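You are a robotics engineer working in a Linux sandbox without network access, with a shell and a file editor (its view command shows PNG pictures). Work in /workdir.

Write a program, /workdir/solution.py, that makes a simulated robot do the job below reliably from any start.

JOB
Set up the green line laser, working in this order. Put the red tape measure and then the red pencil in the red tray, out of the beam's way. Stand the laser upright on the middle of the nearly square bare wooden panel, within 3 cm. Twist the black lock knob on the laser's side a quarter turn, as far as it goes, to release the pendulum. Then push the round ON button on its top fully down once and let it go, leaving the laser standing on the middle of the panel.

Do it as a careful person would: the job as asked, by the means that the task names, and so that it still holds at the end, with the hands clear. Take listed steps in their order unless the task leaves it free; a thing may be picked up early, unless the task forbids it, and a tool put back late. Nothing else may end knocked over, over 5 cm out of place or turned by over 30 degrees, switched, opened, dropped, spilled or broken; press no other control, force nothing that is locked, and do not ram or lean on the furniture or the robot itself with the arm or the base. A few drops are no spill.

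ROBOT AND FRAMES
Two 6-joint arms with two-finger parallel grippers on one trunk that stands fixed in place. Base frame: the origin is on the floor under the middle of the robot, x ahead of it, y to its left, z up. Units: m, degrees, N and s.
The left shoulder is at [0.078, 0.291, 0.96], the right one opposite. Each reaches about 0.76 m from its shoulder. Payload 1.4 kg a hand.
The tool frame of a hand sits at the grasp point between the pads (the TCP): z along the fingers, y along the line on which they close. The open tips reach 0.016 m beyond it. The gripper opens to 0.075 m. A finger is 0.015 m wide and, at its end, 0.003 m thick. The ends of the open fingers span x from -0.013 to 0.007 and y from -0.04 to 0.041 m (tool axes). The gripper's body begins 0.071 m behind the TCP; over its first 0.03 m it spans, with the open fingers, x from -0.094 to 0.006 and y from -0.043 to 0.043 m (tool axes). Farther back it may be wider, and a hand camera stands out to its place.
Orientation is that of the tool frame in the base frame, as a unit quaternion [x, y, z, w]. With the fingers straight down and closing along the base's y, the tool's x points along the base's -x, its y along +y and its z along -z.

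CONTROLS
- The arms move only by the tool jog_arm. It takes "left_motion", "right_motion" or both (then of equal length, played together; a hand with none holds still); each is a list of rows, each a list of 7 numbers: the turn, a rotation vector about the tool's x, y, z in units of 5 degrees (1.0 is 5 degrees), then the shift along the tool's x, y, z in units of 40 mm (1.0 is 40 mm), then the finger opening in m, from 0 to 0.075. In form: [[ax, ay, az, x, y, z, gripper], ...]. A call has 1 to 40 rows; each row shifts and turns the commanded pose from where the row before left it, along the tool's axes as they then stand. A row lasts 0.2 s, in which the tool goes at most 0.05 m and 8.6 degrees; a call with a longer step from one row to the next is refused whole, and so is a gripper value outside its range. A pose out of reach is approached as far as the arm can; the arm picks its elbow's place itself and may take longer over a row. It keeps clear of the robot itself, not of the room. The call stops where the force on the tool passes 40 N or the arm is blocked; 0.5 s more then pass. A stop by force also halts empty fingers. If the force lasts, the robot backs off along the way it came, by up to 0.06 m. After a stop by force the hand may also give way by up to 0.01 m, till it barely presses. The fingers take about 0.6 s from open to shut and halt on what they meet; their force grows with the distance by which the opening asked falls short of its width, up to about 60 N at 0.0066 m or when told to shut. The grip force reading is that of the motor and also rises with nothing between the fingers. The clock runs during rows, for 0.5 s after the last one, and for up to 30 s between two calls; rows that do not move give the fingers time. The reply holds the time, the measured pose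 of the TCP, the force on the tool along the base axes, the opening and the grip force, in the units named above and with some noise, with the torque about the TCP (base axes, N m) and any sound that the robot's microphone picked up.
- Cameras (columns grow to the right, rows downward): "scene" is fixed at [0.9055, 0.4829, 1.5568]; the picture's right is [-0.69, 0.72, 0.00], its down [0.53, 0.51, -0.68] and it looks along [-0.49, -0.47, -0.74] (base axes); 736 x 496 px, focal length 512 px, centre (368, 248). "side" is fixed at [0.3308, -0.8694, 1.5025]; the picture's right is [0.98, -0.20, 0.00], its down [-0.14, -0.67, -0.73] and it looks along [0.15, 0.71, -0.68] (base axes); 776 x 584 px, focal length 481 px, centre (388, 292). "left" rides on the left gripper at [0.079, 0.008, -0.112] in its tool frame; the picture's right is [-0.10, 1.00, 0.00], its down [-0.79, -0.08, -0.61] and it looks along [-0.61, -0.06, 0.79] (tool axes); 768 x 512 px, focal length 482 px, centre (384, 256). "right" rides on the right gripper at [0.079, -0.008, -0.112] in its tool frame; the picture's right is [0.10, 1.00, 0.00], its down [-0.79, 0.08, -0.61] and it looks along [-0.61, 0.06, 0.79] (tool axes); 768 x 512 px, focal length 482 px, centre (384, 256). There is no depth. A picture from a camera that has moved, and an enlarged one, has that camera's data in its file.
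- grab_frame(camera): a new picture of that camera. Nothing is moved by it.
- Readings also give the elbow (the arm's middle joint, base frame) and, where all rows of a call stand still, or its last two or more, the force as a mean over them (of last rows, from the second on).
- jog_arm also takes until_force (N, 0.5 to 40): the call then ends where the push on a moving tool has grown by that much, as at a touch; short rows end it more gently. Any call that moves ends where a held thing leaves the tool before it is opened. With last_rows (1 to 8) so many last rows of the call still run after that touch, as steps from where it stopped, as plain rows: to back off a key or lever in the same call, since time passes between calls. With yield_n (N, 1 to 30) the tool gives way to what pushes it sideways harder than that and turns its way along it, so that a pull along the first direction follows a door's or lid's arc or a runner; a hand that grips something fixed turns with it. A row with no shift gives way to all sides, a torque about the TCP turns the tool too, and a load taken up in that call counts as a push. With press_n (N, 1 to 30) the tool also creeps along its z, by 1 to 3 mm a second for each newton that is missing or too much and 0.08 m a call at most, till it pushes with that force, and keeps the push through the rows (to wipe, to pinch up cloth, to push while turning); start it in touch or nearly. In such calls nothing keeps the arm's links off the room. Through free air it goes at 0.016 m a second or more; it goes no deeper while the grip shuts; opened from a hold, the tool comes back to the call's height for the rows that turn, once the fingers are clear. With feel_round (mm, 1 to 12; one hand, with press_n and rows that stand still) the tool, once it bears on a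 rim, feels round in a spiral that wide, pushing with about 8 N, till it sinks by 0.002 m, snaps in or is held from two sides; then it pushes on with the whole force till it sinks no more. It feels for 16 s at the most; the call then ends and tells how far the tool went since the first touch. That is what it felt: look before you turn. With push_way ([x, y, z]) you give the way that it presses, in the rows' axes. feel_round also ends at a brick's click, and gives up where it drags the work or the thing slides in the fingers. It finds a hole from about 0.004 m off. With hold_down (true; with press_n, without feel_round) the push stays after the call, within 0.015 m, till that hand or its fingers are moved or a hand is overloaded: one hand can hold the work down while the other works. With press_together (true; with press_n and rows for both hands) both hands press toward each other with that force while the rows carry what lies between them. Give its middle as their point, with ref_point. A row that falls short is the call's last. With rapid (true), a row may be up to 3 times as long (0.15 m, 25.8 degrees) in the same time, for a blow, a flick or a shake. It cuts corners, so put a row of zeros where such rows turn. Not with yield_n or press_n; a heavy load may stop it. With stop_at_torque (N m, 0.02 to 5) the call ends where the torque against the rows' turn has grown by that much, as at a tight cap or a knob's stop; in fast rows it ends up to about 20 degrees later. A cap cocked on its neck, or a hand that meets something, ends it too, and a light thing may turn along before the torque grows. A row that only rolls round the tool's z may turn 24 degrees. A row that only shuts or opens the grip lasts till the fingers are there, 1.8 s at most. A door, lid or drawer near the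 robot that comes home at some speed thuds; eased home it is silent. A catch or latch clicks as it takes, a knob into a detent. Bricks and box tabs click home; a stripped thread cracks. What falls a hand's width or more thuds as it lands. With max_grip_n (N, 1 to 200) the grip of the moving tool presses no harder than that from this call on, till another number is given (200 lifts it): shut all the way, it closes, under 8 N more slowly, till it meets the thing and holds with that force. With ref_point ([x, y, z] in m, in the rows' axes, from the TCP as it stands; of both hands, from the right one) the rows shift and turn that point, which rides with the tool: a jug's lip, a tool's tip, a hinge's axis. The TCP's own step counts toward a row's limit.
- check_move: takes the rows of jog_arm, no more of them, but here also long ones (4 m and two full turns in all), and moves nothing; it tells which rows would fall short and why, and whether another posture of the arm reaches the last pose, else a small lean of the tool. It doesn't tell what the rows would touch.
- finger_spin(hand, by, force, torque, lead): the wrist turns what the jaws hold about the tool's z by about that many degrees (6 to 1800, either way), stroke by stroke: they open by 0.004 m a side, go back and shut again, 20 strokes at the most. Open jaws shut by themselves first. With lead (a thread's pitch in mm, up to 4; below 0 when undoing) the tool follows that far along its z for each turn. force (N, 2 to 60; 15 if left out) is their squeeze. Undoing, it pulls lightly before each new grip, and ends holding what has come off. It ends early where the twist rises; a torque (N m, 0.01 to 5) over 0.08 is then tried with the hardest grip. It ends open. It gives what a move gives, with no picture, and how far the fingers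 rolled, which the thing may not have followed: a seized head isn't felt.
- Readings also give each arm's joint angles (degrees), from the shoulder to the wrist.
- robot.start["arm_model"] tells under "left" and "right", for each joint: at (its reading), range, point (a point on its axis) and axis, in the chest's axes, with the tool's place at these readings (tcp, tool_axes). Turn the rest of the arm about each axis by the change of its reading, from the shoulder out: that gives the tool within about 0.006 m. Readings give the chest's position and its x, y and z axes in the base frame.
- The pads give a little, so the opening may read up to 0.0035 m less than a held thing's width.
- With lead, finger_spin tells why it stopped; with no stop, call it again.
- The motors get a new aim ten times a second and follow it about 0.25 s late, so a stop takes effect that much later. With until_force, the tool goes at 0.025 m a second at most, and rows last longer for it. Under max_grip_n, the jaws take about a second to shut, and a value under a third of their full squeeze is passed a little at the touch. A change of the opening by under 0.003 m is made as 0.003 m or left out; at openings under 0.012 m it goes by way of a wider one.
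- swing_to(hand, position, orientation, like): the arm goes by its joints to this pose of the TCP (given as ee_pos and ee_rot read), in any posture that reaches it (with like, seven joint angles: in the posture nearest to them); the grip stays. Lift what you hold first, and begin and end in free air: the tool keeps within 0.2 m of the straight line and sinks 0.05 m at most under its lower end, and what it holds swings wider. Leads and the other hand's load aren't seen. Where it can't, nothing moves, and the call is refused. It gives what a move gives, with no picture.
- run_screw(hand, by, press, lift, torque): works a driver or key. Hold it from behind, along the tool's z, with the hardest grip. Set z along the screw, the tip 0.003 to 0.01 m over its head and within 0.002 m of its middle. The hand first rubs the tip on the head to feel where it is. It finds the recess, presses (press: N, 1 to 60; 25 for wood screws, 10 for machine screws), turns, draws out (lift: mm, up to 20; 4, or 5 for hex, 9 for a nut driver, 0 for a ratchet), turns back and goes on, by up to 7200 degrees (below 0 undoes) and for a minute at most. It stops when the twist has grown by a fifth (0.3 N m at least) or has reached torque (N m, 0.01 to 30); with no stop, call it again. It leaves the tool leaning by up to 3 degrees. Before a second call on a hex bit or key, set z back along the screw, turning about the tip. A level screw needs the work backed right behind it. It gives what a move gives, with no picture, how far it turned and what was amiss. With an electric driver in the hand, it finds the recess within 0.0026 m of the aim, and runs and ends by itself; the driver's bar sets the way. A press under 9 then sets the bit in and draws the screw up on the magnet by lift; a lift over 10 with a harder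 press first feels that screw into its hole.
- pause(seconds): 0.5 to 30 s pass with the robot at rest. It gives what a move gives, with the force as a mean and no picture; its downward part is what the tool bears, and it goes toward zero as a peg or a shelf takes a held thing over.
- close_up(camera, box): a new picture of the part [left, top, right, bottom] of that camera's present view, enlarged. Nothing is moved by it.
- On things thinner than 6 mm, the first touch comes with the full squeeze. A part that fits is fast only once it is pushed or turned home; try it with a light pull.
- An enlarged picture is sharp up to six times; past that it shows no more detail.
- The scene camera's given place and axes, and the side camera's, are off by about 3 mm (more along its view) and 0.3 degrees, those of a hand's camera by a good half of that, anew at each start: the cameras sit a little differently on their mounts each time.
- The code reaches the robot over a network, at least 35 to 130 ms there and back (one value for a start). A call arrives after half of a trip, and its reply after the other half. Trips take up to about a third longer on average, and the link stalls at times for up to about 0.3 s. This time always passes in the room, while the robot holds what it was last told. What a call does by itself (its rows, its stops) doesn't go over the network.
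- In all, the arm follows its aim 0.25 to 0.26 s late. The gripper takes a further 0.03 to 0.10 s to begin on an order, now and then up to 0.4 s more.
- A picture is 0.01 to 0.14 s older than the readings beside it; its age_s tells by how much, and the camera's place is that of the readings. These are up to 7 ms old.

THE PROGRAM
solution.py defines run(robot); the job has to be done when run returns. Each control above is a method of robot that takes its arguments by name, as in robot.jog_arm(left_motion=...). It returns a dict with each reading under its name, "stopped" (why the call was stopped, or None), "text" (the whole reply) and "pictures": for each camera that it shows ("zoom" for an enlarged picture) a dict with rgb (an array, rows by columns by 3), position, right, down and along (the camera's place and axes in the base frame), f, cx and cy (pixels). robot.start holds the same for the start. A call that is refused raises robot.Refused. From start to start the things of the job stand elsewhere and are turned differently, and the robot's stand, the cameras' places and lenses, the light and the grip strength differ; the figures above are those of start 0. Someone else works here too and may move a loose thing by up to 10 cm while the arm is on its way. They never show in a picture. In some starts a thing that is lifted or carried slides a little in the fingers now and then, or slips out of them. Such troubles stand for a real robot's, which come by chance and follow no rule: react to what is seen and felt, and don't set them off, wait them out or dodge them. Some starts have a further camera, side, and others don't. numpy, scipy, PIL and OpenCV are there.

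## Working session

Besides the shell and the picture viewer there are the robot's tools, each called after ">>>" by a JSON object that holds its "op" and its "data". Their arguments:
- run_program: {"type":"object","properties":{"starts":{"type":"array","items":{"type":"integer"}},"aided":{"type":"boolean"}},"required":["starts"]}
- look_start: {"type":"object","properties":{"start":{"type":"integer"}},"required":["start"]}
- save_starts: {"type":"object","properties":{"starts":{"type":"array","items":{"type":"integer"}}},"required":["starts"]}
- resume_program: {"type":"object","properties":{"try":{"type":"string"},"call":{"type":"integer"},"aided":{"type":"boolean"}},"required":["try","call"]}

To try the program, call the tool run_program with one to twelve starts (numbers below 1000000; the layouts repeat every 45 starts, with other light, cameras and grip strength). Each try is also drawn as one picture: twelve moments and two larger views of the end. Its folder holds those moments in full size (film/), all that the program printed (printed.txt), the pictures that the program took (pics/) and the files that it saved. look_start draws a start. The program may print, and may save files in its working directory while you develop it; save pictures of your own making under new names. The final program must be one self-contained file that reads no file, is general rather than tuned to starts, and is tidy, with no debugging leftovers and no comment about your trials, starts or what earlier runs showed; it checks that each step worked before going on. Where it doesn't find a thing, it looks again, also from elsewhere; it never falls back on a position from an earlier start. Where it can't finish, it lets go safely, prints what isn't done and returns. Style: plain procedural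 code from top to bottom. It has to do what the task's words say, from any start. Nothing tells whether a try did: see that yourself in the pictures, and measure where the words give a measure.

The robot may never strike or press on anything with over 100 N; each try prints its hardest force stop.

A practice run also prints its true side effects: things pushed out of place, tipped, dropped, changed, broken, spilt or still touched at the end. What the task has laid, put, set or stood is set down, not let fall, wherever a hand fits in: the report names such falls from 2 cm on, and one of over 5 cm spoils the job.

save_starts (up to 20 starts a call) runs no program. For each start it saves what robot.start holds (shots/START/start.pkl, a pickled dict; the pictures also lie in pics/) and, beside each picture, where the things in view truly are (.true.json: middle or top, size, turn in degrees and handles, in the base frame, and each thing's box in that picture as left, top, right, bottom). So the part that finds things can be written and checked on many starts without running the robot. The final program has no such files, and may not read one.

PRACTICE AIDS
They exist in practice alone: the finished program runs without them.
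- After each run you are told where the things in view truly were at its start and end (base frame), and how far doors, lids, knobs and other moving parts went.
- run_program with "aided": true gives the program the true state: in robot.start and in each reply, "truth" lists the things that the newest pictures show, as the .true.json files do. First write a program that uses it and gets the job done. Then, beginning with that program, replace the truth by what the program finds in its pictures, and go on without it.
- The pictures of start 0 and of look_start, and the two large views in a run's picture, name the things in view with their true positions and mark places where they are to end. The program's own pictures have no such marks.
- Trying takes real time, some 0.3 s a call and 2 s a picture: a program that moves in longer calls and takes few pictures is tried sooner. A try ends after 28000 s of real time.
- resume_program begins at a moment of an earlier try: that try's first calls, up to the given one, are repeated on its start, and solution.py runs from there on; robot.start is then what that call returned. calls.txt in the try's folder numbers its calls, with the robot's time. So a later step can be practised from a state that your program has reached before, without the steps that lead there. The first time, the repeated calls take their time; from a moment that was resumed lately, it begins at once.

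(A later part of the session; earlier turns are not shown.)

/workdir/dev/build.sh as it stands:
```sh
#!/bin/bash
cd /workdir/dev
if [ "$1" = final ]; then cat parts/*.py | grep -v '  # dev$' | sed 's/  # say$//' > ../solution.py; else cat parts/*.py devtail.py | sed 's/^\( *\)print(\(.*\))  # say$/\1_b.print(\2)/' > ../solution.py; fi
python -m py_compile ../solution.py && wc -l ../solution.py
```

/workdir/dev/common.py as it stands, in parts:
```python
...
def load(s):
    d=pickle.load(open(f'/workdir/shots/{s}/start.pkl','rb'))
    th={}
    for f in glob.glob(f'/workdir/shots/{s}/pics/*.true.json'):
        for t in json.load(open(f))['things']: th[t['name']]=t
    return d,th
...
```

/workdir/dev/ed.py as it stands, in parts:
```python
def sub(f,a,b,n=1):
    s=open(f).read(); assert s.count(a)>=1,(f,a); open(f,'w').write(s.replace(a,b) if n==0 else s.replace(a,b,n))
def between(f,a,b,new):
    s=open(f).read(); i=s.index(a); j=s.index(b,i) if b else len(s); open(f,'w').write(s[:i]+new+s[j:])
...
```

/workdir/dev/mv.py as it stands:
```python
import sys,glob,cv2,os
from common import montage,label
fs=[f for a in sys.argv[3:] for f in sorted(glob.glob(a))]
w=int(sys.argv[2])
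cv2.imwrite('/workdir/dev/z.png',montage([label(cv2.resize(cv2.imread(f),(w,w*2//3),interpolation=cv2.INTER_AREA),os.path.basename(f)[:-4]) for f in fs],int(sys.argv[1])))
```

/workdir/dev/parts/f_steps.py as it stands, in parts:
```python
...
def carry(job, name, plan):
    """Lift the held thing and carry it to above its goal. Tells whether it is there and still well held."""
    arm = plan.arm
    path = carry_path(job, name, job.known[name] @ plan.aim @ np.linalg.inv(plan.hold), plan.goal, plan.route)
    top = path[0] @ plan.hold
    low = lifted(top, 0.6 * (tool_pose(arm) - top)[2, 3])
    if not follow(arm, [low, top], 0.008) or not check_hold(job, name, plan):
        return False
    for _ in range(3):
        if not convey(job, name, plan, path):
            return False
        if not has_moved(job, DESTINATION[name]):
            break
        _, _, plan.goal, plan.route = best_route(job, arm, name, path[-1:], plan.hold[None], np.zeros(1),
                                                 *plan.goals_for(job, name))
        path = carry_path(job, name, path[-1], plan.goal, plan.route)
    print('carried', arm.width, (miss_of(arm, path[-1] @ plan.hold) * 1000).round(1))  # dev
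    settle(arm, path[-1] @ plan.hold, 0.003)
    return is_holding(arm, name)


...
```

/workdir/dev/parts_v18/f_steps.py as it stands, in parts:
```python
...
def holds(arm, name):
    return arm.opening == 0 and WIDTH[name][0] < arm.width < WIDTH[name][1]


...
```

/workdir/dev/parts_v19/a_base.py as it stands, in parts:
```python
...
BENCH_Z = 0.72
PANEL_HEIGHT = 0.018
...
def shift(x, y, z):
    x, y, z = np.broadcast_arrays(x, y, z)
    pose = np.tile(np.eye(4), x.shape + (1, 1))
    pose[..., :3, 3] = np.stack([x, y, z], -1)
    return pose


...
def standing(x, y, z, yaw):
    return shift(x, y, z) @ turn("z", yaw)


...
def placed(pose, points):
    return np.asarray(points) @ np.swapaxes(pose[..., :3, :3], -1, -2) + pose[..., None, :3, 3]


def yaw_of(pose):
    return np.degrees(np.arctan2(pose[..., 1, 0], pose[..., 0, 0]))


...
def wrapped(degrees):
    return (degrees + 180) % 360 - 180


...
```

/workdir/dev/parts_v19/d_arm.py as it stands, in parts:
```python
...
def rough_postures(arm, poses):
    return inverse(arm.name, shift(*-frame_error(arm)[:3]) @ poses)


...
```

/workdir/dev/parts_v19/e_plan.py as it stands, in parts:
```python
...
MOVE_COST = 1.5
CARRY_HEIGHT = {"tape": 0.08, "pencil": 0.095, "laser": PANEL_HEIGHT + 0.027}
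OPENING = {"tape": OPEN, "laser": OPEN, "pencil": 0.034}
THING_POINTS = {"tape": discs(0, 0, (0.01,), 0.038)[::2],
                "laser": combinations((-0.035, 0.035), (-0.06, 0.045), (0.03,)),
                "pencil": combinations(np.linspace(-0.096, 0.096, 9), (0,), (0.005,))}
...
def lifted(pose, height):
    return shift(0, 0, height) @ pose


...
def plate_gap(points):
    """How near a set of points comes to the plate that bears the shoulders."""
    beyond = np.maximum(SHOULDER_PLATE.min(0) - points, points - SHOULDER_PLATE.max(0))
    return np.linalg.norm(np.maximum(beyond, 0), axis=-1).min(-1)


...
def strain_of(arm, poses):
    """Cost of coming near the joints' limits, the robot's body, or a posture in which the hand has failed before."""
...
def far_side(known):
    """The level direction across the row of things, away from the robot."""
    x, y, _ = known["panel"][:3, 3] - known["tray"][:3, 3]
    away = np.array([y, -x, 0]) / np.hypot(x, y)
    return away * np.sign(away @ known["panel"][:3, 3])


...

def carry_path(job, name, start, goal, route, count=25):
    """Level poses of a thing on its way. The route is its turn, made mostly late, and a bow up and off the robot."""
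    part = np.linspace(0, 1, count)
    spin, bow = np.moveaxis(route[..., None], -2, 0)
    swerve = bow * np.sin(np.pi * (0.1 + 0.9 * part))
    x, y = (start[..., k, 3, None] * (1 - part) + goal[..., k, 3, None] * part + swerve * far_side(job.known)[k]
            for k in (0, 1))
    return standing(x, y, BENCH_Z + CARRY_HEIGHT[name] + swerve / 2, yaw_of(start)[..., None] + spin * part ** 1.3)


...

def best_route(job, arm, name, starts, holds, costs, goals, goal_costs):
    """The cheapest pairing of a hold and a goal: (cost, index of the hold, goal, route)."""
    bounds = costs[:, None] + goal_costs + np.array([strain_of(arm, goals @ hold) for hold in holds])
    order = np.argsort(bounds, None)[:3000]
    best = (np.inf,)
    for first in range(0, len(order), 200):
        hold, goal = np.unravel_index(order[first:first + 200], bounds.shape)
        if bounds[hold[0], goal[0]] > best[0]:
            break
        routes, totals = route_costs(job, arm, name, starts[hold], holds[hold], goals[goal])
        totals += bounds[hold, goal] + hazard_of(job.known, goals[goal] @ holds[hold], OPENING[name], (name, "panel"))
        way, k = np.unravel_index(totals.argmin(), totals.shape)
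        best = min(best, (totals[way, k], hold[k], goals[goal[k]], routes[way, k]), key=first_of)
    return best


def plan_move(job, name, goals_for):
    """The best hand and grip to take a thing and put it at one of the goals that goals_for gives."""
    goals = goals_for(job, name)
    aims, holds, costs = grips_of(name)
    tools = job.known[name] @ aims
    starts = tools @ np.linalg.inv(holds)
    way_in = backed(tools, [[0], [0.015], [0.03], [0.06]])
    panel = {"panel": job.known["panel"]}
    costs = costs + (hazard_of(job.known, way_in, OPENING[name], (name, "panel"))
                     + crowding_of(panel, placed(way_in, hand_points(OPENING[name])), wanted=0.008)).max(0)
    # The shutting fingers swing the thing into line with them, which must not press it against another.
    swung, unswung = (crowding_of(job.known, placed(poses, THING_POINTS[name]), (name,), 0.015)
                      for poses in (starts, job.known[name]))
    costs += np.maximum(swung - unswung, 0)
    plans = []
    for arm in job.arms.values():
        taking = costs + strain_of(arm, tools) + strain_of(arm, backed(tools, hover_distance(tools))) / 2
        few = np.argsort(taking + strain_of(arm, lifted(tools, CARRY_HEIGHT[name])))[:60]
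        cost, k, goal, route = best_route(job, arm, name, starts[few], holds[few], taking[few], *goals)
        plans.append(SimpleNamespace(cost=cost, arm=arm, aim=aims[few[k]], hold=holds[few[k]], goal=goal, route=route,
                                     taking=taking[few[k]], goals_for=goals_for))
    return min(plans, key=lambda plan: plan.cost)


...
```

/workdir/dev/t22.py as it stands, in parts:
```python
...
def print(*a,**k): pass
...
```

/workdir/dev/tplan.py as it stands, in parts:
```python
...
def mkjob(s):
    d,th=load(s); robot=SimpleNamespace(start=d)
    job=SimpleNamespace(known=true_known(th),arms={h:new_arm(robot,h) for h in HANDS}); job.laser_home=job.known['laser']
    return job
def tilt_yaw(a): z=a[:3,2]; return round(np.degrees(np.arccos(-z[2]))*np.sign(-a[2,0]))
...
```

```bash
cd /workdir; cat dev/parts/d_arm.py
```

```text
# ---------------------------------------------------------------- the arms' geometry

SHOULDERS = {"left": (0.06, 0.3, 0.96), "right": (0.06, -0.3, 0.96)}
SHOULDER_PLATE = combinations((-0.09, 0.17), (-0.44, 0.44), (0.8, 0.865))
SHOULDER_LINK, UPPER_ARM, WRIST_LINK = 0.02, 0.264, 0.074
FOREARM = (0.245, 0, 0.06)
WRIST_TO_TOOL = (0.044, 0, 0.1663)
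OPEN = 0.075
# By joint: heading, shoulder, elbow, and the wrist's pitch, yaw and roll.
LOWEST = np.array([-110, -60, 33, -84, -82, -112])
HIGHEST = np.array([110, 110, 160, 84, 82, 112])
COMFORT = np.array([20, 20, 30, 15, 25, 15])
FRICTION_LAG = np.array([0.18, 0.72, 0.4, 0.25, 0.32, 0.33])
RAISED = np.array([-10, 100, 70])
PARKED = {"left": np.array([25, -15, 105, 75, 0, 0]), "right": np.array([-25, -15, 105, 75, 0, 0])}
FINGERTIP = np.array([[-5, 0, 14], [6, 0, 15], [-5, 3, 14], [6, 3, 15], [-18, 0, 0], [-18, 6, 0]]) / 1000
FINGER_ROOT = np.array([[-31, 10, -17], [6, 10, -17], [-45, 0, -35], [-45, 16, -35], [6, 16, -35],
                        [6, 0, -60], [6, 25, -60], [-70, 0, -60], [-70, 25, -60]]) / 1000
# The edge of an open finger as its hand's camera sees it, in the tool's frame.
FINGER_EDGE = np.array([[-42.5, 37.9, -34.8], [-17.2, 37.2, 0], [-4.4, 37, 13.3], [5.1, 37.4, 14.9],
                        [6.7, 39.7, 14], [5.1, 45.6, -11.7]]) / 1000


def forward(hand, joints):
    heading, shoulder, elbow, pitch, yaw, roll = np.moveaxis(joints, -1, 0)
    return (standing(*SHOULDERS[hand], heading) @ shift(SHOULDER_LINK, 0, 0) @ turn("y", shoulder)
            @ shift(0, 0, UPPER_ARM) @ turn("y", elbow - 90) @ shift(*FOREARM) @ turn("y", pitch - 90)
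            @ shift(0, 0, -WRIST_LINK) @ turn("x", yaw) @ turn("z", roll) @ turn("y", 180) @ shift(*WRIST_TO_TOOL))


def inverse(hand, pose):
    """Joint angles for a tool pose; beyond reach, the elbow comes out straight."""
    x, y, z = np.moveaxis(pose[..., :3, 3] - pose[..., :3, :3] @ WRIST_TO_TOOL - SHOULDERS[hand], -1, 0)
    heading = np.arctan2(y, x)
    axes = turn("z", -np.degrees(heading))[..., :3, :3] @ pose[..., :3, :3] * (-1, 1, -1)
    slope = np.arctan2(axes[..., 0, 2], axes[..., 2, 2])
    out, up = np.hypot(x, y) - SHOULDER_LINK + WRIST_LINK * np.sin(slope), z + WRIST_LINK * np.cos(slope)
    forearm = np.linalg.norm(FOREARM)
    bend = np.arccos(np.clip((out ** 2 + up ** 2 - UPPER_ARM ** 2 - forearm ** 2) / (2 * UPPER_ARM * forearm), -1, 1))
    shoulder = np.arctan2(out, up) - np.arctan2(forearm * np.sin(bend), UPPER_ARM + forearm * np.cos(bend))
    elbow = bend + np.arctan2(FOREARM[2], FOREARM[0])
    return np.degrees(np.stack([heading, shoulder, elbow, slope + np.pi - shoulder - elbow,
                                -np.arcsin(np.clip(axes[..., 1, 2], -1, 1)),
                                np.arctan2(axes[..., 1, 0], axes[..., 1, 1])], -1))


def jacobian(hand, joints):
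    poses = forward(hand, joints + np.r_[np.zeros((1, 6)), 0.01 * np.eye(6)])
    return np.array([twist_between(poses[0], pose) for pose in poses[1:]]).T / 0.01


def finger_points(opening):
    """Corners of the finger on the tool's +y side."""
    return np.r_[FINGERTIP, FINGER_ROOT] + (0, opening / 2, 0)


# ---------------------------------------------------------------- where the hands truly are

OFFSET_SPREAD = np.array([1, 1.2, 1.2, 3, 1.5, 3])
FRAME_SPREAD = np.array([0.012, 0.012, 0.005, 0.3, 0.3, 0.5])
LOCAL_SPREAD = np.array([0.0012, 0.0012, 0.0012, 0.25, 0.25, 0.25])
SIGHTING_NOISE = np.array([0.0007, 0.0007, 0.0007, 0.2, 0.2, 0.2])


def read_pose(reply, hand):
    pose = shift(*reply[hand + "_ee_pos"])
    pose[:3, :3] = Rotation.from_quat(reply[hand + "_ee_rot"]).as_matrix()
    return pose


def new_arm(robot, hand):
    """joints and command are as the motors read them; offsets, sightings and weights correct them."""
    pose = read_pose(robot.start, hand)
    mount = np.linalg.inv(pose) @ view_of(robot.start["pictures"][hand]).pose
    joints = inverse(hand, pose)
    return SimpleNamespace(robot=robot, name=hand, joints=joints, command=joints, way=np.zeros(6),
                           opening=OPEN, width=OPEN, clicks=0, given_mount=mount, mount=mount, edges=0,
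                           offsets=np.zeros(6), sightings=[], postures=np.zeros((0, 6)), weights=np.zeros((0, 6)),
                           failures=np.zeros((0, 6)))


def likeness(postures, others, width=20):
    return np.exp(-((postures[..., None, :] - others) ** 2).sum(-1) / (2 * width ** 2))


def frame_error(arm):
    return FRAME_SPREAD ** 2 * arm.weights.sum(0)


def error_at(arm, posture):
    return frame_error(arm) + LOCAL_SPREAD ** 2 * (likeness(posture, arm.postures) @ arm.weights)


def learn_errors(arm):
    """Explain all sightings of the camera by joint offsets, a frame error and smooth local errors."""
    read, cameras, noise = map(np.array, zip(*arm.sightings))
    tools = cameras @ np.linalg.inv(arm.mount)
    for _ in range(2):
        arm.postures = read + arm.offsets
        slopes = np.concatenate([jacobian(arm.name, posture) for posture in arm.postures])
        misses = np.concatenate([twist_between(*pair) for pair in zip(forward(arm.name, arm.postures), tools)])
        covariance = (slopes * OFFSET_SPREAD ** 2 @ slopes.T
                      + np.kron(np.ones((len(read), len(read))), np.diag(FRAME_SPREAD ** 2))
                      + np.kron(likeness(arm.postures, arm.postures), np.diag(LOCAL_SPREAD ** 2))
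                      + np.diag(noise.ravel() ** 2))
        weights = np.linalg.solve(covariance, misses + slopes @ arm.offsets)
        arm.offsets = OFFSET_SPREAD ** 2 * (slopes.T @ weights)
        arm.weights = weights.reshape(-1, 6)


def tool_pose(arm):
    posture = arm.joints + arm.offsets
    return nudged(forward(arm.name, posture), error_at(arm, posture))


def rough_postures(arm, poses):
    return inverse(arm.name, shift(*-frame_error(arm)[:3]) @ poses)


def posture_for(arm, pose):
    return inverse(arm.name, nudged(pose, -error_at(arm, rough_postures(arm, pose))))


def learn_mount(arm, view):
    """Find how the camera sits on the hand from the open fingers' edges, summed over all pictures."""
    brightness = np.log(view.rgb.mean(2) + 0.05)
    arm.edges = arm.edges + np.minimum(np.hypot(*np.gradient(brightness)), 0.08)
    edge = along(FINGER_EDGE, 0.001)
    steps = np.arange(-0.004, 0.0041, 0.00025)
    moves = combinations(steps, steps, steps[::2] * 1.5)
    lens = SimpleNamespace(pose=arm.given_mount, f=view.f, centre=view.centre)
    pixels = project(lens, np.r_[edge, edge * (1, -1, 1)] - moves[:, None] @ arm.given_mount[:3, :3].T)
    scores = ndimage.map_coordinates(cv2.GaussianBlur(arm.edges, (0, 0), 0.7), pixels.T[::-1], order=1).mean(0)
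    best = moves[np.argmax(scores * np.exp(-((moves / (0.015, 0.015, 0.015)) ** 2).sum(1)))]
    arm.mount = arm.given_mount @ shift(*best)
    print('  mount', best * 1000)  # dev


def hand_view(job, arm):
    """A picture from the hand's camera. With the fingers apart, the cloth in it also corrects the arm's readings."""
    jog(arm, [], rest=1)
    view = view_of(arm.robot.grab_frame(camera=arm.name)["pictures"][arm.name], job.casts[arm.name])
    if arm.width > OPEN - 0.0005:
        learn_mount(arm, view)
    tool = tool_pose(arm)
    view.pose = expected = tool @ arm.mount
    view.clear[int(0.74 * len(view.clear)):] = False
    if arm.opening == 0:
        return view
    for side in (1, -1):
        view.clear &= ~filled(view, tool, finger_points(arm.width) * (1, side, 1), 6)
    support = job.cloth is not None and locate(job.cloth, view)
    if support:
        miss = twist_between(expected, view.pose)
        print('  miss', np.round(twist_between(tool, view.pose @ np.linalg.inv(arm.mount)) * [1000, 1000, 1000, 1, 1, 1], 1), support)  # dev
        doubt = 1 if len(arm.sightings) < 3 or support > 70 else 3
        if doubt * np.linalg.norm(miss[:3]) < 0.06 and doubt * np.linalg.norm(miss[3:]) < 12:
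            arm.sightings.append((arm.joints, view.pose, SIGHTING_NOISE * max(70 / support, 1) ** 2))
    if arm.sightings:
        learn_errors(arm)
    view.pose = tool_pose(arm) @ arm.mount
    return view


# ---------------------------------------------------------------- moving

def steps_between(hand, start, end, pace):
    """Postures from start to end, about pace metres apart."""
    poses = forward(hand, np.linspace(start, end, 5))
    twists = np.array([twist_between(*pair) for pair in zip(poses, poses[1:])])
    size = max(np.linalg.norm(twists[:, :3], axis=1).max(), np.linalg.norm(twists[:, 3:], axis=1).max() / 190)
    return list(np.linspace(start, end, int(4 * size / pace) + 2)[1:])


def play(arm, commands, **options):
    """Command the motors to these angles, a row for each. Tells whether the arm got to the end."""
    for first in range(0, len(commands), 40):
        batch = commands[first:first + 40]
        poses = forward(arm.name, np.array([arm.command, *batch]))
        rows = [[*Rotation.from_matrix(step[:3, :3]).as_rotvec(degrees=True) / 5, *step[:3, 3] / 0.04, arm.opening]
                for step in np.linalg.inv(poses[:-1]) @ poses[1:]]
        reply = arm.robot.jog_arm(**{arm.name + "_motion": np.round(rows, 5).tolist()}, **options)
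        arm.joints = inverse(arm.name, read_pose(reply, arm.name))
        arm.command = batch[-1]
        arm.width = reply[arm.name + "_grip_width"]
        arm.clicks += "click" in str(reply.get("heard"))
        arm.reply = reply  # dev
        _state.lags.append((arm.name, arm.joints + arm.offsets, arm.command - arm.joints, arm.way, arm.width, arm.opening, len(_state.w.log) - 1, len(commands), bool(reply["stopped"])))  # dev
        if reply.get("heard"): print('  HEARD', reply["heard"])  # dev
        if reply["stopped"] or "out of reach" in reply["text"]:
            print('  STOP', reply["stopped"], "out of reach" in reply["text"], reply[arm.name + "_wrist_force"], np.round(arm.joints + arm.offsets))  # dev
            arm.command, arm.way = arm.joints, np.zeros(6)
            return False
    return True


def jog(arm, postures, pace=0.03, rest=0):
    """Move through true postures, leading each joint by its friction and by the strain of the load."""
    strain = np.clip(arm.command - arm.joints - FRICTION_LAG * arm.way, -4, 4)
    joints, commands = arm.joints, [arm.command]
    for posture in postures:
        for step in steps_between(arm.name, joints, posture - arm.offsets, pace):
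            arm.way = np.clip(arm.way + (step - joints) / 0.12, -1, 1)
            joints = step
            commands += steps_between(arm.name, commands[-1], joints + strain + FRICTION_LAG * arm.way, 0.04)
    return play(arm, commands[1:] + commands[-1:] * rest)


def relax(arm):
    """Take the strain off the arm, so that it neither bears nor presses on what it touches."""
    play(arm, steps_between(arm.name, arm.command, arm.joints + FRICTION_LAG * arm.way, 0.005))


def follow(arm, poses, pace=0.015):
    return jog(arm, [posture_for(arm, pose) for pose in poses], pace)


def glide(arm, goal, pace=0.015):
    """Move the tool in a straight line."""
    start = tool_pose(arm)
    twist = twist_between(start, goal)
    count = int(max(np.linalg.norm(twist[:3]) / 0.015, np.linalg.norm(twist[3:]) / 4)) + 1
    return follow(arm, [nudged(start, twist * k / count) for k in range(1, count + 1)], pace)


def miss_of(arm, goal):
    """How far the tool is from the goal, along the goal's axes."""
    return (np.linalg.inv(goal) @ tool_pose(arm))[:3, 3]


def settle(arm, goal, tolerance, tries=5):
    """Take out what friction and load have left of the way to the goal. Tells whether nothing is in the way."""
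    unyielded = np.zeros(3)
    for _ in range(tries):
        print('   settle', np.round(miss_of(arm, goal) * 1000, 1), np.round(posture_for(arm, goal) - arm.joints - arm.offsets, 2))  # dev
        if (np.abs(miss_of(arm, goal)) < tolerance).all():
            break
        free = follow(arm, [goal])
        unyielded += miss_of(arm, goal)
        if not free or np.linalg.norm(unyielded) > 0.016:
            print('BLOCKED', (unyielded * 1000).round(1))  # dev
            return False
    return True


def set_fingers(arm, opening):
    if opening != arm.opening:
        arm.opening = opening
        jog(arm, [], rest=4)
```

```bash
cd /workdir/dev; export OMP_NUM_THREADS=1; cat > t40.py <<'E'
import json, numpy as np
from PIL import Image
d='../runs/036_start414/pics/'
def ray(n,u,v):
    j=json.load(open(d+n+'.json')); W,H=Image.open(d+n+'.png').size
    s=W/640
    r=np.array(j['along'])+np.array(j['right'])*(u*s-j['cx'])/j['f']+np.array(j['down'])*(v*s-j['cy'])/j['f']
    return np.array(j['position']), r/np.linalg.norm(r)
def tri(rs):
    A=sum(np.eye(3)-np.outer(r,r) for p,r in rs); b=sum((np.eye(3)-np.outer(r,r))@p for p,r in rs)
    return np.linalg.solve(A,b)
tip=tri([ray('106_zoom',1564-1280,279),ray('110_zoom',1567-1280,780-426)])
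end=tri([ray('106_zoom',1678-1280,88),ray('110_zoom',1781-1280,650-426)])
print(tip,end,np.linalg.norm(tip-end),np.degrees(np.arcsin((end-tip)[2]/np.linalg.norm(tip-end))))
E
python t40.py; grep -n "BENCH_Z =\|TRAY_\|PANEL_HEIGHT =" parts/*.py | head; cat t29.py; cat tplan.py | head -40
```

```text
[ 0.54177335 -0.56267661  0.77272923] [ 0.44290702 -0.45140772  0.84581221] 0.16582050736191736 26.150818066688945
parts/a_base.py:20:BENCH_Z = 0.72
parts/a_base.py:21:PANEL_HEIGHT = 0.018
parts/a_base.py:22:TRAY_FLOOR = 0.004
parts/b_see.py:218:    for support, height in (("panel", PANEL_HEIGHT), ("tray", TRAY_FLOOR)):
parts/b_see.py:308:    floor, rim = (filled(view, tray, rounded_box(0.116, 0.091, [(z, 0)], 0.01)) for z in (TRAY_FLOOR, 0.05))
parts/b_see.py:311:    points = placed(tray, combinations(steps, steps, (TRAY_FLOOR + 0.007,)))
parts/e_plan.py:178:    goals = job.known["tray"] @ standing(x, y, TRAY_FLOOR, yaw)
from tplan import *
for s in map(int,sys.argv[1:]):
    job=mkjob(s); o='%2d'%s; t=time.time()
    for n in ('tape','pencil','laser'):
        p=plan_move(job,n,tray_goals if n!='laser' else twist_goals)
        path=carry_path(job,n,job.known[n]@p.aim@np.linalg.inv(p.hold),p.goal,p.route,100)
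        o+=' | %s %.1f/%.1f %4d %.2f gap %3.0f'%(p.arm.name[0],p.cost,p.taking,*p.route,1000*plate_gap(placed(path,THING_POINTS[n])).min()); job.known[n]=p.goal
    print(o,'%.1f'%(time.time()-t),flush=True)
from lib import *
def mkjob(s):
    d,th=load(s); robot=SimpleNamespace(start=d)
    job=SimpleNamespace(known=true_known(th),arms={h:new_arm(robot,h) for h in HANDS}); job.laser_home=job.known['laser']
    return job
def tilt_yaw(a): z=a[:3,2]; return round(np.degrees(np.arccos(-z[2]))*np.sign(-a[2,0]))
if __name__=='__main__':
  for s in range(int(sys.argv[1]),int(sys.argv[2])):
    job=mkjob(s); o='%2d'%s
    for n in ('tape','pencil'):
        p=plan_move(job,n,tray_goals); o+=' | %s %.1f t%d e%d'%(p.arm.name[0],p.cost,tilt_yaw(p.aim),rough_postures(p.arm,job.known[n]@p.aim)[2]); job.known[n]=p.goal
    for k in range(4):
        p=plan_move(job,'laser',twist_goals); tc=twist_costs(job,job.known['laser'][None]).min()
        if apart(job.known['laser'],job.known['panel'])<0.01 and tc<min(p.cost+MOVE_COST,UNFIT): o+=' | twist %.1f'%tc; break
        o+=' | L%s %.1f t%d e%d'%(p.arm.name[0],p.cost,tilt_yaw(p.aim),rough_postures(p.arm,job.known['laser']@p.aim)[2]); job.known['laser']=p.goal
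    print(o,flush=True)
```

```bash
cd /workdir/dev; export OMP_NUM_THREADS=1; cat > t41.py <<'E'
from tplan import *
import lib
for s in map(int,sys.argv[1:]):
    job=mkjob(s); o='%2d'%s; t=time.time()
    p=plan_move(job,'tape',tray_goals); job.known['tape']=p.goal
    n='pencil'
    for h in (0.095,0.13,0.16):
        CARRY_HEIGHT[n]=h
        p=plan_move(job,n,tray_goals)
        path=carry_path(job,n,job.known[n]@p.aim@np.linalg.inv(p.hold),p.goal,p.route,100)
        off=(p.hold@shift(0,0,0.01))[0,3]
        o+=' | %s %.1f/%.1f t%2d o%3.0f %4d %.2f gap %3.0f e%3d'%(p.arm.name[0],p.cost,p.taking,tilt_yaw(p.aim),p.hold[0,3]*1000,*p.route,1000*plate_gap(placed(path,THING_POINTS[n])).min(), rough_postures(p.arm,path@p.hold)[:,2].min())
    print(o,flush=True)
E
./build.sh >/dev/null; (python t41.py $(seq 0 22) > /tmp/a.txt & python t41.py $(seq 23 44) > /tmp/b.txt; wait); cat /tmp/a.txt /tmp/b.txt; ./build.sh final
```

```text
 0 | r 1.1/0.3 t20 o 25  -46 0.00 gap 252 e 75 | r 1.1/0.3 t20 o 25  -46 0.00 gap 252 e 71 | r 1.1/0.3 t20 o 25  -46 0.00 gap 253 e 65
 1 | r 1.2/0.2 t20 o  0  -99 0.00 gap 165 e 93 | r 1.2/0.2 t20 o  0  -99 0.00 gap 165 e 89 | r 1.2/0.2 t20 o  0  -99 0.00 gap 166 e 85
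 2 | r 0.7/0.4 t20 o 25    0 0.00 gap 265 e 78 | r 0.7/0.4 t20 o 25    0 0.00 gap 265 e 74 | r 0.7/0.4 t20 o 25    0 0.00 gap 266 e 69
 3 | r 2.1/0.8 t30 o 25  -46 0.00 gap 287 e 52 | r 2.3/0.8 t30 o 25  -46 0.00 gap 287 e 45 | r 2.8/0.8 t30 o 25  -46 0.00 gap 287 e 36
 4 | r 2.1/1.4 t20 o 50  -61 0.00 gap 220 e 47 | r 2.4/1.4 t20 o 50  -61 0.00 gap 220 e 38 | r 3.0/1.0 t30 o  0  -90 0.00 gap 284 e 39
 5 | r 0.7/0.4 t20 o 25   22 0.00 gap 218 e 75 | r 0.7/0.4 t20 o 25   22 0.00 gap 218 e 70 | r 0.7/0.4 t20 o 25   22 0.00 gap 219 e 65
 6 | r 0.8/0.5 t10 o 25  -20 0.00 gap 263 e 64 | r 0.9/0.5 t10 o 25  -20 0.00 gap 263 e 64 | r 1.0/0.5 t 0 o 25  -20 0.00 gap 264 e 62
 7 | r 1.0/0.2 t20 o  0  -80 0.00 gap 197 e 93 | r 1.0/0.2 t20 o  0  -80 0.00 gap 197 e 89 | r 1.0/0.2 t20 o  0  -80 0.00 gap 198 e 85
 8 | r 1.5/0.9 t20 o-50   23 0.00 gap 181 e 48 | r 1.8/0.4 t30 o-25   23 0.00 gap 181 e 46 | r 2.2/0.4 t20 o-25  -52 0.00 gap 182 e 49
 9 | r 1.4/0.5 t20 o-25 -106 0.00 gap 238 e 80 | r 1.4/0.5 t20 o-25 -106 0.00 gap 238 e 76 | r 1.4/0.5 t20 o-25 -106 0.00 gap 239 e 71
10 | r 1.5/0.1 t30 o  0  -21 0.00 gap 263 e 61 | r 1.6/0.1 t30 o  0  -21 0.00 gap 263 e 55 | r 1.7/0.1 t30 o  0  -21 0.00 gap 264 e 49
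11 | r 1.2/0.4 t20 o 25  -37 0.00 gap 232 e 78 | r 1.2/0.4 t20 o 25  -37 0.00 gap 232 e 74 | r 1.2/0.4 t20 o 25  -37 0.00 gap 233 e 69
12 | r 1.0/0.2 t20 o  0   69 0.00 gap 147 e104 | r 1.0/0.2 t20 o  0   69 0.00 gap 147 e100 | r 1.0/0.2 t20 o  0   69 0.00 gap 148 e 96
13 | r 1.1/0.2 t20 o  0  -64 0.00 gap 275 e 63 | r 1.1/0.2 t20 o  0  -64 0.00 gap 275 e 57 | r 1.1/0.4 t20 o-25  -49 0.00 gap 254 e 63
14 | r 54.9/27.8 t50 o 25  -45 0.00 gap 343 e 13 | r 54.9/27.8 t50 o 25  -45 0.00 gap 343 e 13 | r 54.9/27.8 t50 o 25  -45 0.00 gap 344 e 13
15 | r 0.7/0.3 t20 o 25   60 0.00 gap 199 e 96 | r 0.7/0.3 t20 o 25   60 0.00 gap 199 e 92 | r 0.7/0.3 t20 o 25   60 0.00 gap 200 e 88
16 | r 1.1/0.4 t20 o 25  -35 0.00 gap 252 e 81 | r 1.1/0.4 t20 o 25  -35 0.00 gap 252 e 76 | r 1.1/0.4 t20 o 25  -35 0.00 gap 253 e 72
17 | r 0.9/0.3 t20 o-25  -79 0.00 gap 202 e 66 | r 0.9/0.3 t20 o-25  -79 0.00 gap 202 e 60 | r 1.0/0.3 t20 o-25  -79 0.00 gap 203 e 54
18 | r 0.8/0.5 t20 o-25   25 0.00 gap 155 e 99 | r 0.8/0.5 t20 o-25   25 0.00 gap 155 e 95 | r 0.8/0.5 t20 o-25   25 0.00 gap 157 e 91
19 | r 1.0/0.5 t20 o-25  -76 0.00 gap 260 e 86 | r 1.0/0.5 t20 o-25  -76 0.00 gap 260 e 82 | r 1.0/0.5 t20 o-25  -76 0.00 gap 261 e 77
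20 | r 1.3/0.5 t20 o-25   32 0.00 gap 282 e 61 | r 1.3/0.5 t20 o-25   32 0.00 gap 282 e 56 | r 1.5/0.5 t20 o-25   32 0.00 gap 283 e 49
21 | r 1.0/0.2 t20 o  0  -10 0.00 gap 215 e 78 | r 1.0/0.2 t20 o  0  -10 0.00 gap 215 e 74 | r 1.0/0.2 t20 o  0  -10 0.00 gap 216 e 69
22 | r 1.2/0.9 t20 o 50   37 0.00 gap 300 e 63 | r 1.3/0.9 t20 o 50   37 0.00 gap 300 e 58 | r 1.4/0.9 t20 o 50   37 0.00 gap 300 e 51
23 | r 0.8/0.4 t20 o 25   43 0.00 gap 246 e 67 | r 0.8/0.4 t20 o 25   43 0.00 gap 246 e 62 | r 0.8/0.4 t20 o 25   43 0.00 gap 247 e 56
24 | r 1.1/0.4 t20 o-25  -12 0.00 gap 187 e 81 | r 1.1/0.4 t20 o-25  -12 0.00 gap 187 e 77 | r 1.1/0.4 t20 o-25  -12 0.00 gap 189 e 72
25 | r 0.7/0.3 t20 o 25  -65 0.00 gap 296 e 55 | r 0.9/0.3 t20 o 25  -65 0.00 gap 296 e 49 | r 1.2/0.3 t20 o 25  -65 0.00 gap 297 e 41
26 | r 0.9/0.4 t20 o 25   58 0.00 gap 188 e 85 | r 0.9/0.4 t20 o 25   58 0.00 gap 188 e 81 | r 0.9/0.4 t20 o 25   58 0.00 gap 189 e 76
27 | r 4.9/1.6 t10 o-50  -15 0.08 gap  18 e 94 | r 4.7/1.6 t10 o-50  -15 0.08 gap  30 e 90 | r 3.6/1.6 t10 o-50  -15 0.00 gap  20 e 86
28 | r 0.9/0.4 t20 o-25  -87 0.00 gap 222 e 61 | r 1.0/0.4 t20 o-25  -87 0.00 gap 222 e 55 | r 1.1/0.4 t20 o-25  -87 0.00 gap 223 e 48
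29 | r 1.4/0.3 t30 o 25   26 0.00 gap 272 e 56 | r 1.6/0.3 t30 o 25   26 0.00 gap 272 e 50 | r 1.8/0.3 t30 o 25   26 0.00 gap 273 e 43
30 | r 0.9/0.3 t20 o-25    4 0.00 gap 171 e 82 | r 0.9/0.3 t20 o-25    4 0.00 gap 171 e 78 | r 0.9/0.3 t20 o-25    4 0.00 gap 172 e 73
31 | r 0.9/0.4 t20 o 25    4 0.00 gap 217 e 88 | r 0.9/0.4 t20 o 25    4 0.00 gap 217 e 83 | r 0.9/0.4 t20 o 25    4 0.00 gap 218 e 79
32 | r 1.1/0.4 t20 o-25  -38 0.00 gap 181 e 90 | r 1.1/0.4 t20 o-25  -38 0.00 gap 181 e 86 | r 1.1/0.4 t20 o-25  -38 0.00 gap 182 e 81
33 | r 1.9/0.8 t30 o 25   -5 0.00 gap 209 e 54 | r 2.0/0.8 t30 o 25   -5 0.00 gap 209 e 47 | r 2.5/0.8 t30 o 25   -5 0.00 gap 210 e 39
34 | r 1.2/0.3 t20 o  0   64 0.00 gap 198 e 96 | r 1.2/0.3 t20 o  0   64 0.00 gap 198 e 92 | r 1.2/0.3 t20 o  0   64 0.00 gap 199 e 87
35 | r 1.3/0.1 t30 o  0  -12 0.00 gap 284 e 54 | r 1.5/0.1 t30 o  0  -12 0.00 gap 284 e 48 | r 1.8/0.3 t30 o 25  -27 0.00 gap 284 e 61
36 | r 5.7/3.0 t40 o 50   -3 0.00 gap 365 e 36 | r 22.3/17.3 t50 o 50   -3 0.00 gap 365 e 42 | r 22.7/17.3 t50 o 50   -3 0.00 gap 365 e 34
37 | r 5.5/2.4 t40 o 50  -13 0.00 gap 355 e 36 | r 6.0/2.8 t40 o 50  -13 0.00 gap 355 e 33 | r 21.8/16.1 t50 o 50  -13 0.00 gap 366 e 41
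38 | r 0.7/0.4 t20 o-25   12 0.00 gap 255 e 68 | r 0.7/0.4 t20 o-25   12 0.00 gap 255 e 63 | r 0.7/0.4 t20 o-25   12 0.00 gap 256 e 57
39 | r 0.9/0.4 t20 o-25    4 0.00 gap 259 e 51 | r 1.1/0.4 t20 o-25    4 0.00 gap 259 e 44 | r 1.3/0.9 t20 o-50    4 0.00 gap 259 e 54
40 | r 1.5/0.9 t20 o-25  -80 0.00 gap 221 e 48 | r 1.8/0.6 t30 o  0  -65 0.00 gap 235 e 54 | r 2.0/0.6 t30 o  0  -65 0.00 gap 235 e 48
41 | r 2.8/0.6 t30 o  0  -40 0.00 gap 348 e 53 | r 2.9/0.8 t30 o 25  -40 0.00 gap 348 e 61 | r 2.9/0.8 t30 o 25  -40 0.00 gap 349 e 56
42 | r 1.2/0.9 t20 o-50   26 0.00 gap 138 e 62 | r 1.3/0.9 t20 o-50   26 0.00 gap 138 e 56 | r 1.5/0.9 t20 o-50   26 0.00 gap 139 e 50
43 | r 0.7/0.4 t20 o-25   20 0.00 gap 191 e 81 | r 0.7/0.4 t20 o-25   20 0.00 gap 191 e 77 | r 0.7/0.4 t20 o-25   20 0.00 gap 192 e 72
44 | r 0.7/0.4 t20 o 25   30 0.00 gap 227 e 91 | r 0.7/0.4 t20 o 25   30 0.00 gap 227 e 87 | r 0.7/0.4 t20 o 25   30 0.00 gap 227 e 82
1515 ../solution.py
```

```bash
cd /workdir/dev; export OMP_NUM_THREADS=1; python t33.py 036 2>&1 | cut -c1-600 | grep -A12 430 | head -30; ls ../runs/036_start430/pics/*right.png | head -30 | xargs -n1 basename | tr '\n' ' '; cat t33.py
```

```text
430 P14 T7 T6 T12 | P15 T7 T6 T14 | P15 T7 T6 | Y9 | P15 P5 P4 | Y8 | L14 L14 L13 L9 L10 L10 L12 | L14 L14 L13 L8 L10 B10 B10 B11 B10 B11 | P14 P13 B13 B8 B9 B11 | B10 B9 B8 B9 | B19 B17 B16 |
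432 T16 T8 T6 | Y10 | P16 P6 P4 | Y9 | L15 | L15 L15 L13 L9 L11 L11 L11 B11 B11 B11 B11 B11 | L10 B10 B9 B10 | B20 B17 B16 |
434 T14 T7 T5 | Y8 | T15 P4 P3 | Y8 | L15 L15 L14 L9 L10 L11 L10 | L15 L14 L13 L9 L11 L11 L11 L11 B11 B11 B11 B11 | B11 B10 B10 B10 | B19 B17 B16 |
436 P15 T7 T6 | Y8 | P15 P5 P3 | Y8 | L15 L13 L13 L8 L11 L11 L11 L11 B11 B11 B11 B11 | B14 B14 B14 B8 B10 B10 | B10 B9 B8 P8 | B20 B18 B16 |
441 T16 T8 | T15 T8 T7 | Y9 | P16 P6 P5 | T15 T5 P4 | Y9 | L15 L14 L13 L9 L10 L10 L10 L10 L10 B11 B10 B11 B10 B11 B10 B11 | B11 B10 B10 B11 | B20 B17 B16 |
442 T15 T8 T6 | Y8 | P15 P6 P4 | P15 P5 P4 | Y8 | L15 L14 L13 L8 L11 L11 L11 B11 B11 B11 B11 B11 | B11 B10 B9 B10 | B20 B18 B16 |
000_right.png 040_right.png 044_right.png 048_right.png 054_right.png 057_right.png 061_right.png 074_right.png 081_right.png 084_right.png 088_right.png 100_right.png 107_right.png 111_right.png 114_right.png 134_right.png 140_right.png 143_right.png 146_right.png 172_right.png 267_right.png 270_right.png 273_right.png 281_right.png 285_right.png 289_right.png 305_right.png 308_right.png 311_right.png 323_right.png import sys,glob,json
from lib import *
for d in sorted(glob.glob('../runs/%s_start*'%sys.argv[1])):
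    s=int(d.split('start')[1]); st,th=load(s%45); kn=true_known(th)
    mounts={h:np.linalg.inv(read_pose(st,h))@view_of(st['pictures'][h]).pose for h in HANDS}
    out=[];n={'left':0,'right':0};last=None
    for f in sorted(glob.glob(d+'/pics/*.json')):
        cam=f.split('_')[-1][:-5]
        if '/000_' in f: continue
        if cam not in HANDS:
            if out and out[-1]!='|': out.append('|')
            continue
        n[cam]+=1
        if n[cam]<=3: continue
        j=json.load(open(f)); P=shift(*j['position']); P[:3,:3]=np.array([j['right'],j['down'],j['along']]).T
        T=P@np.linalg.inv(mounts[cam]); near=min(kn,key=lambda k:apart(kn[k],T))
        out.append('%s%d'%({'tray':'Y','panel':'B','laser':'L','tape':'T','pencil':'P'}[near],round((T[2,3]-.72)*100)))
    print(s,' '.join(out))
```

```bash
cd /workdir/dev; export OMP_NUM_THREADS=1; d=../runs/036_start430/pics; python mv.py 4 480 $d/061_right.png $d/074_right.png $d/088_right.png $d/100_right.png $d/114_right.png $d/134_right.png $d/146_right.png $d/172_right.png; sed -n 48,115p ../runs/036_start430/calls.txt | tr '\n' ';'
```

```text
48 49.1 s grab_frame;49 51.8 s jog_arm;50 52.6 s jog_arm;51 52.7 s grab_frame;52 54.2 s jog_arm;53 55.1 s jog_arm;54 55.3 s grab_frame;55 56.7 s jog_arm;56 57.5 s jog_arm;57 58.3 s jog_arm;58 59.1 s jog_arm;59 61.5 s jog_arm;60 63.2 s jog_arm;61 65.7 s jog_arm;62 67.6 s jog_arm;63 70.2 s jog_arm;64 71.0 s jog_arm;65 71.1 s grab_frame;66 71.8 s close_up;67 72.0 s close_up;68 72.2 s close_up;69 74.5 s jog_arm;70 75.3 s jog_arm;71 75.4 s grab_frame;72 78.2 s jog_arm;73 79.1 s jog_arm;74 79.2 s grab_frame;75 80.5 s jog_arm;76 81.3 s jog_arm;77 81.5 s grab_frame;78 82.8 s jog_arm;79 83.6 s jog_arm;80 86.0 s jog_arm;81 86.8 s jog_arm;82 88.5 s jog_arm;83 91.4 s jog_arm;84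 93.2 s jog_arm;85 95.4 s jog_arm;86 96.2 s jog_arm;87 96.4 s grab_frame;88 97.1 s close_up;89 97.3 s close_up;90 97.5 s close_up;91 99.5 s jog_arm;92 100.4 s jog_arm;93 100.5 s grab_frame;94 103.1 s jog_arm;95 103.9 s jog_arm;96 104.0 s grab_frame;97 105.6 s jog_arm;98 106.4 s jog_arm;99 106.5 s grab_frame;100 108.0 s jog_arm;101 108.9 s jog_arm;102 109.9 s jog_arm;103 112.1 s jog_arm;104 113.7 s jog_arm;105 116.5 s jog_arm;106 117.3 s jog_arm;107 122.8 s jog_arm;108 122.9 s close_up;109 125.6 s jog_arm;110 127.0 s jog_arm;111 127.8 s jog_arm;112 130.7 s jog_arm;113 132.9 s jog_arm;114 133.8 s jog_arm;115 133.9 s grab_frame;
```

View /workdir/dev/z.png

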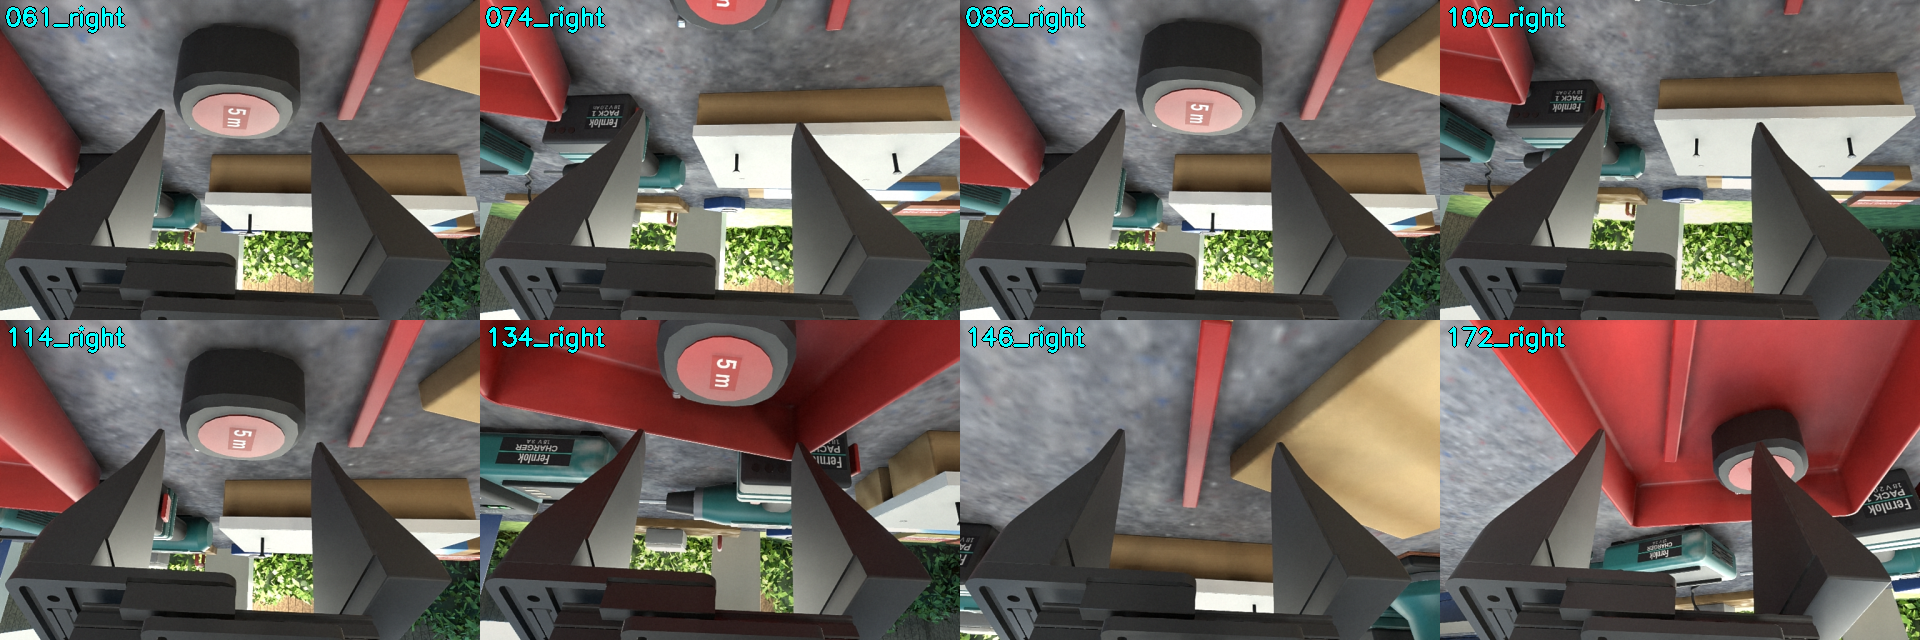

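```bash
cd /workdir/dev; export OMP_NUM_THREADS=1; cp -r parts parts_v19b; grep -n "CARRY_HEIGHT\|\.route\|route\b" parts/*.py devtail.py | cut -c1-170; cat > /tmp/e.py <<'E'
from ed import *
sub(P,'''CARRY_HEIGHT = {"tape": 0.08, "pencil": 0.095, "laser": PANEL_HEIGHT + 0.027}
''','''# The highest is preferred: the pencil may swing down in the fingers and must still clear the tray's rim.
CARRY_HEIGHTS = {"tape": (0.08,), "pencil": (0.095, 0.13, 0.16), "laser": (PANEL_HEIGHT + 0.027,)}
''')
between(P,'def carry_path(','def best_route(','''def carry_path(job, start, goal, route, count=25):
    """Level poses of a thing on its way.

    The route is its turn, made mostly late, a bow up and off the robot, and its height over the bench.
    """
    part = np.linspace(0, 1, count)
    spin, bow, height = np.moveaxis(route[..., None], -2, 0)
    swerve = bow * np.sin(np.pi * (0.1 + 0.9 * part))
    x, y = (start[..., k, 3, None] * (1 - part) + goal[..., k, 3, None] * part + swerve * far_side(job.known)[k]
            for k in (0, 1))
    return standing(x, y, BENCH_Z + height + swerve / 2, yaw_of(start)[..., None] + spin * part ** 1.3)


def route_costs(job, arm, name, starts, holds, goals):
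    """The ways from each start to its goal and their costs, by way and start."""
    spin = wrapped(yaw_of(goals) - yaw_of(starts))
    routes = np.array([np.c_[spin - extra * np.sign(spin), np.tile(shape, (len(spin), 1))]
                       for extra, *shape in product((0, 360), (0, 0.04, 0.08), CARRY_HEIGHTS[name])])
    paths = carry_path(job, starts, goals, routes, 10)
    gap = plate_gap(placed(paths, THING_POINTS[name])).min(-1)
    detour = (routes - (0, 0, max(CARRY_HEIGHTS[name]))) / (200, 0.07, 0.04)
    return routes, (strain_of(arm, paths @ holds[:, None]).max(-1) + 6 * np.clip(1 - gap / 0.025, 0, None) ** 2
                    + (detour ** 2).sum(-1))


''')
sub(P,'lifted(tools, CARRY_HEIGHT[name])','lifted(tools, min(CARRY_HEIGHTS[name]))')
sub(F,'carry_path(job, name, job.known[name] @','carry_path(job, job.known[name] @')
sub(F,'carry_path(job, name, path[-1],','carry_path(job, path[-1],')
E
cat ed.py; python /tmp/e.py 2>&1 | tail -3 || true; PYTHONPATH=. python /tmp/e.py 2>&1 | tail -3; diff parts/e_plan.py parts_v19b/e_plan.py | head -70
```

```text
parts/e_plan.py:8:CARRY_HEIGHT = {"tape": 0.08, "pencil": 0.095, "laser": PANEL_HEIGHT + 0.027}
parts/e_plan.py:114:def carry_path(job, name, start, goal, route, count=25):
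parts/e_plan.py:115:    """Level poses of a thing on its way. The route is its turn, made mostly late, and a bow up and off the robot."""
parts/e_plan.py:117:    spin, bow = np.moveaxis(route[..., None], -2, 0)
parts/e_plan.py:121:    return standing(x, y, BENCH_Z + CARRY_HEIGHT[name] + swerve / 2, yaw_of(start)[..., None] + spin * part ** 1.3)
parts/e_plan.py:135:def best_route(job, arm, name, starts, holds, costs, goals, goal_costs):
parts/e_plan.py:136:    """The cheapest pairing of a hold and a goal: (cost, index of the hold, goal, route)."""
parts/e_plan.py:168:        few = np.argsort(taking + strain_of(arm, lifted(tools, CARRY_HEIGHT[name])))[:60]
parts/e_plan.py:169:        cost, k, goal, route = best_route(job, arm, name, starts[few], holds[few], taking[few], *goals)
parts/e_plan.py:170:        plans.append(SimpleNamespace(cost=cost, arm=arm, aim=aims[few[k]], hold=holds[few[k]], goal=goal, route=route,
parts/f_steps.py:272:    legs = max(apart(path[0], path[-1]) / LEG_LENGTH, abs(plan.route[0]) / LEG_TURN, 1) if name == "laser" else 1
parts/f_steps.py:291:    path = carry_path(job, name, job.known[name] @ plan.aim @ np.linalg.inv(plan.hold), plan.goal, plan.route)
parts/f_steps.py:301:        _, _, plan.goal, plan.route = best_route(job, arm, name, path[-1:], plan.hold[None], np.zeros(1),
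parts/f_steps.py:303:        path = carry_path(job, name, path[-1], plan.goal, plan.route)
parts/f_steps.py:357:    print('plan', name, arm.name, round(plan.cost, 1), round(plan.taking, 1), plan.route.round(2), plan.goal[:3, 3].round(3))  # dev
def sub(f,a,b,n=1):
    s=open(f).read(); assert s.count(a)>=1,(f,a); open(f,'w').write(s.replace(a,b) if n==0 else s.replace(a,b,n))
def between(f,a,b,new):
    s=open(f).read(); i=s.index(a); j=s.index(b,i) if b else len(s); open(f,'w').write(s[:i]+new+s[j:])
A,B,C,D,P,F=['/workdir/dev/parts/'+n+'.py' for n in 'a_base b_see c_cloth d_arm e_plan f_steps'.split()]
  File "/tmp/e.py", line 1, in <module>
    from ed import *
ModuleNotFoundError: No module named 'ed'
8,9c8
< # The highest is preferred: the pencil may swing down in the fingers and must still clear the tray's rim.
< CARRY_HEIGHTS = {"tape": (0.08,), "pencil": (0.095, 0.13, 0.16), "laser": (PANEL_HEIGHT + 0.027,)}
---
> CARRY_HEIGHT = {"tape": 0.08, "pencil": 0.095, "laser": PANEL_HEIGHT + 0.027}
115,119c114,115
< def carry_path(job, start, goal, route, count=25):
<     """Level poses of a thing on its way.
< 
<     The route is its turn, made mostly late, a bow up and off the robot, and its height over the bench.
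<     """
---
> def carry_path(job, name, start, goal, route, count=25):
>     """Level poses of a thing on its way. The route is its turn, made mostly late, and a bow up and off the robot."""
121c117
<     spin, bow, height = np.moveaxis(route[..., None], -2, 0)
---
>     spin, bow = np.moveaxis(route[..., None], -2, 0)
125c121
<     return standing(x, y, BENCH_Z + height + swerve / 2, yaw_of(start)[..., None] + spin * part ** 1.3)
---
>     return standing(x, y, BENCH_Z + CARRY_HEIGHT[name] + swerve / 2, yaw_of(start)[..., None] + spin * part ** 1.3)
131,133c127,129
<     routes = np.array([np.c_[spin - extra * np.sign(spin), np.tile(shape, (len(spin), 1))]
<                        for extra, *shape in product((0, 360), (0, 0.04, 0.08), CARRY_HEIGHTS[name])])
<     paths = carry_path(job, starts, goals, routes, 10)
---
>     routes = np.array([np.c_[spin - extra * np.sign(spin), np.full_like(spin, bow)]
>                        for extra, bow in product((0, 360), (0, 0.04, 0.08))])
>     paths = carry_path(job, name, starts, goals, routes, 10)
135d130
<     detour = (routes - (0, 0, max(CARRY_HEIGHTS[name]))) / (200, 0.07, 0.04)
137c132
<                     + (detour ** 2).sum(-1))
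---
>                     + ((routes / (200, 0.07)) ** 2).sum(-1))
173c168
<         few = np.argsort(taking + strain_of(arm, lifted(tools, min(CARRY_HEIGHTS[name]))))[:60]
---
>         few = np.argsort(taking + strain_of(arm, lifted(tools, CARRY_HEIGHT[name])))[:60]
```

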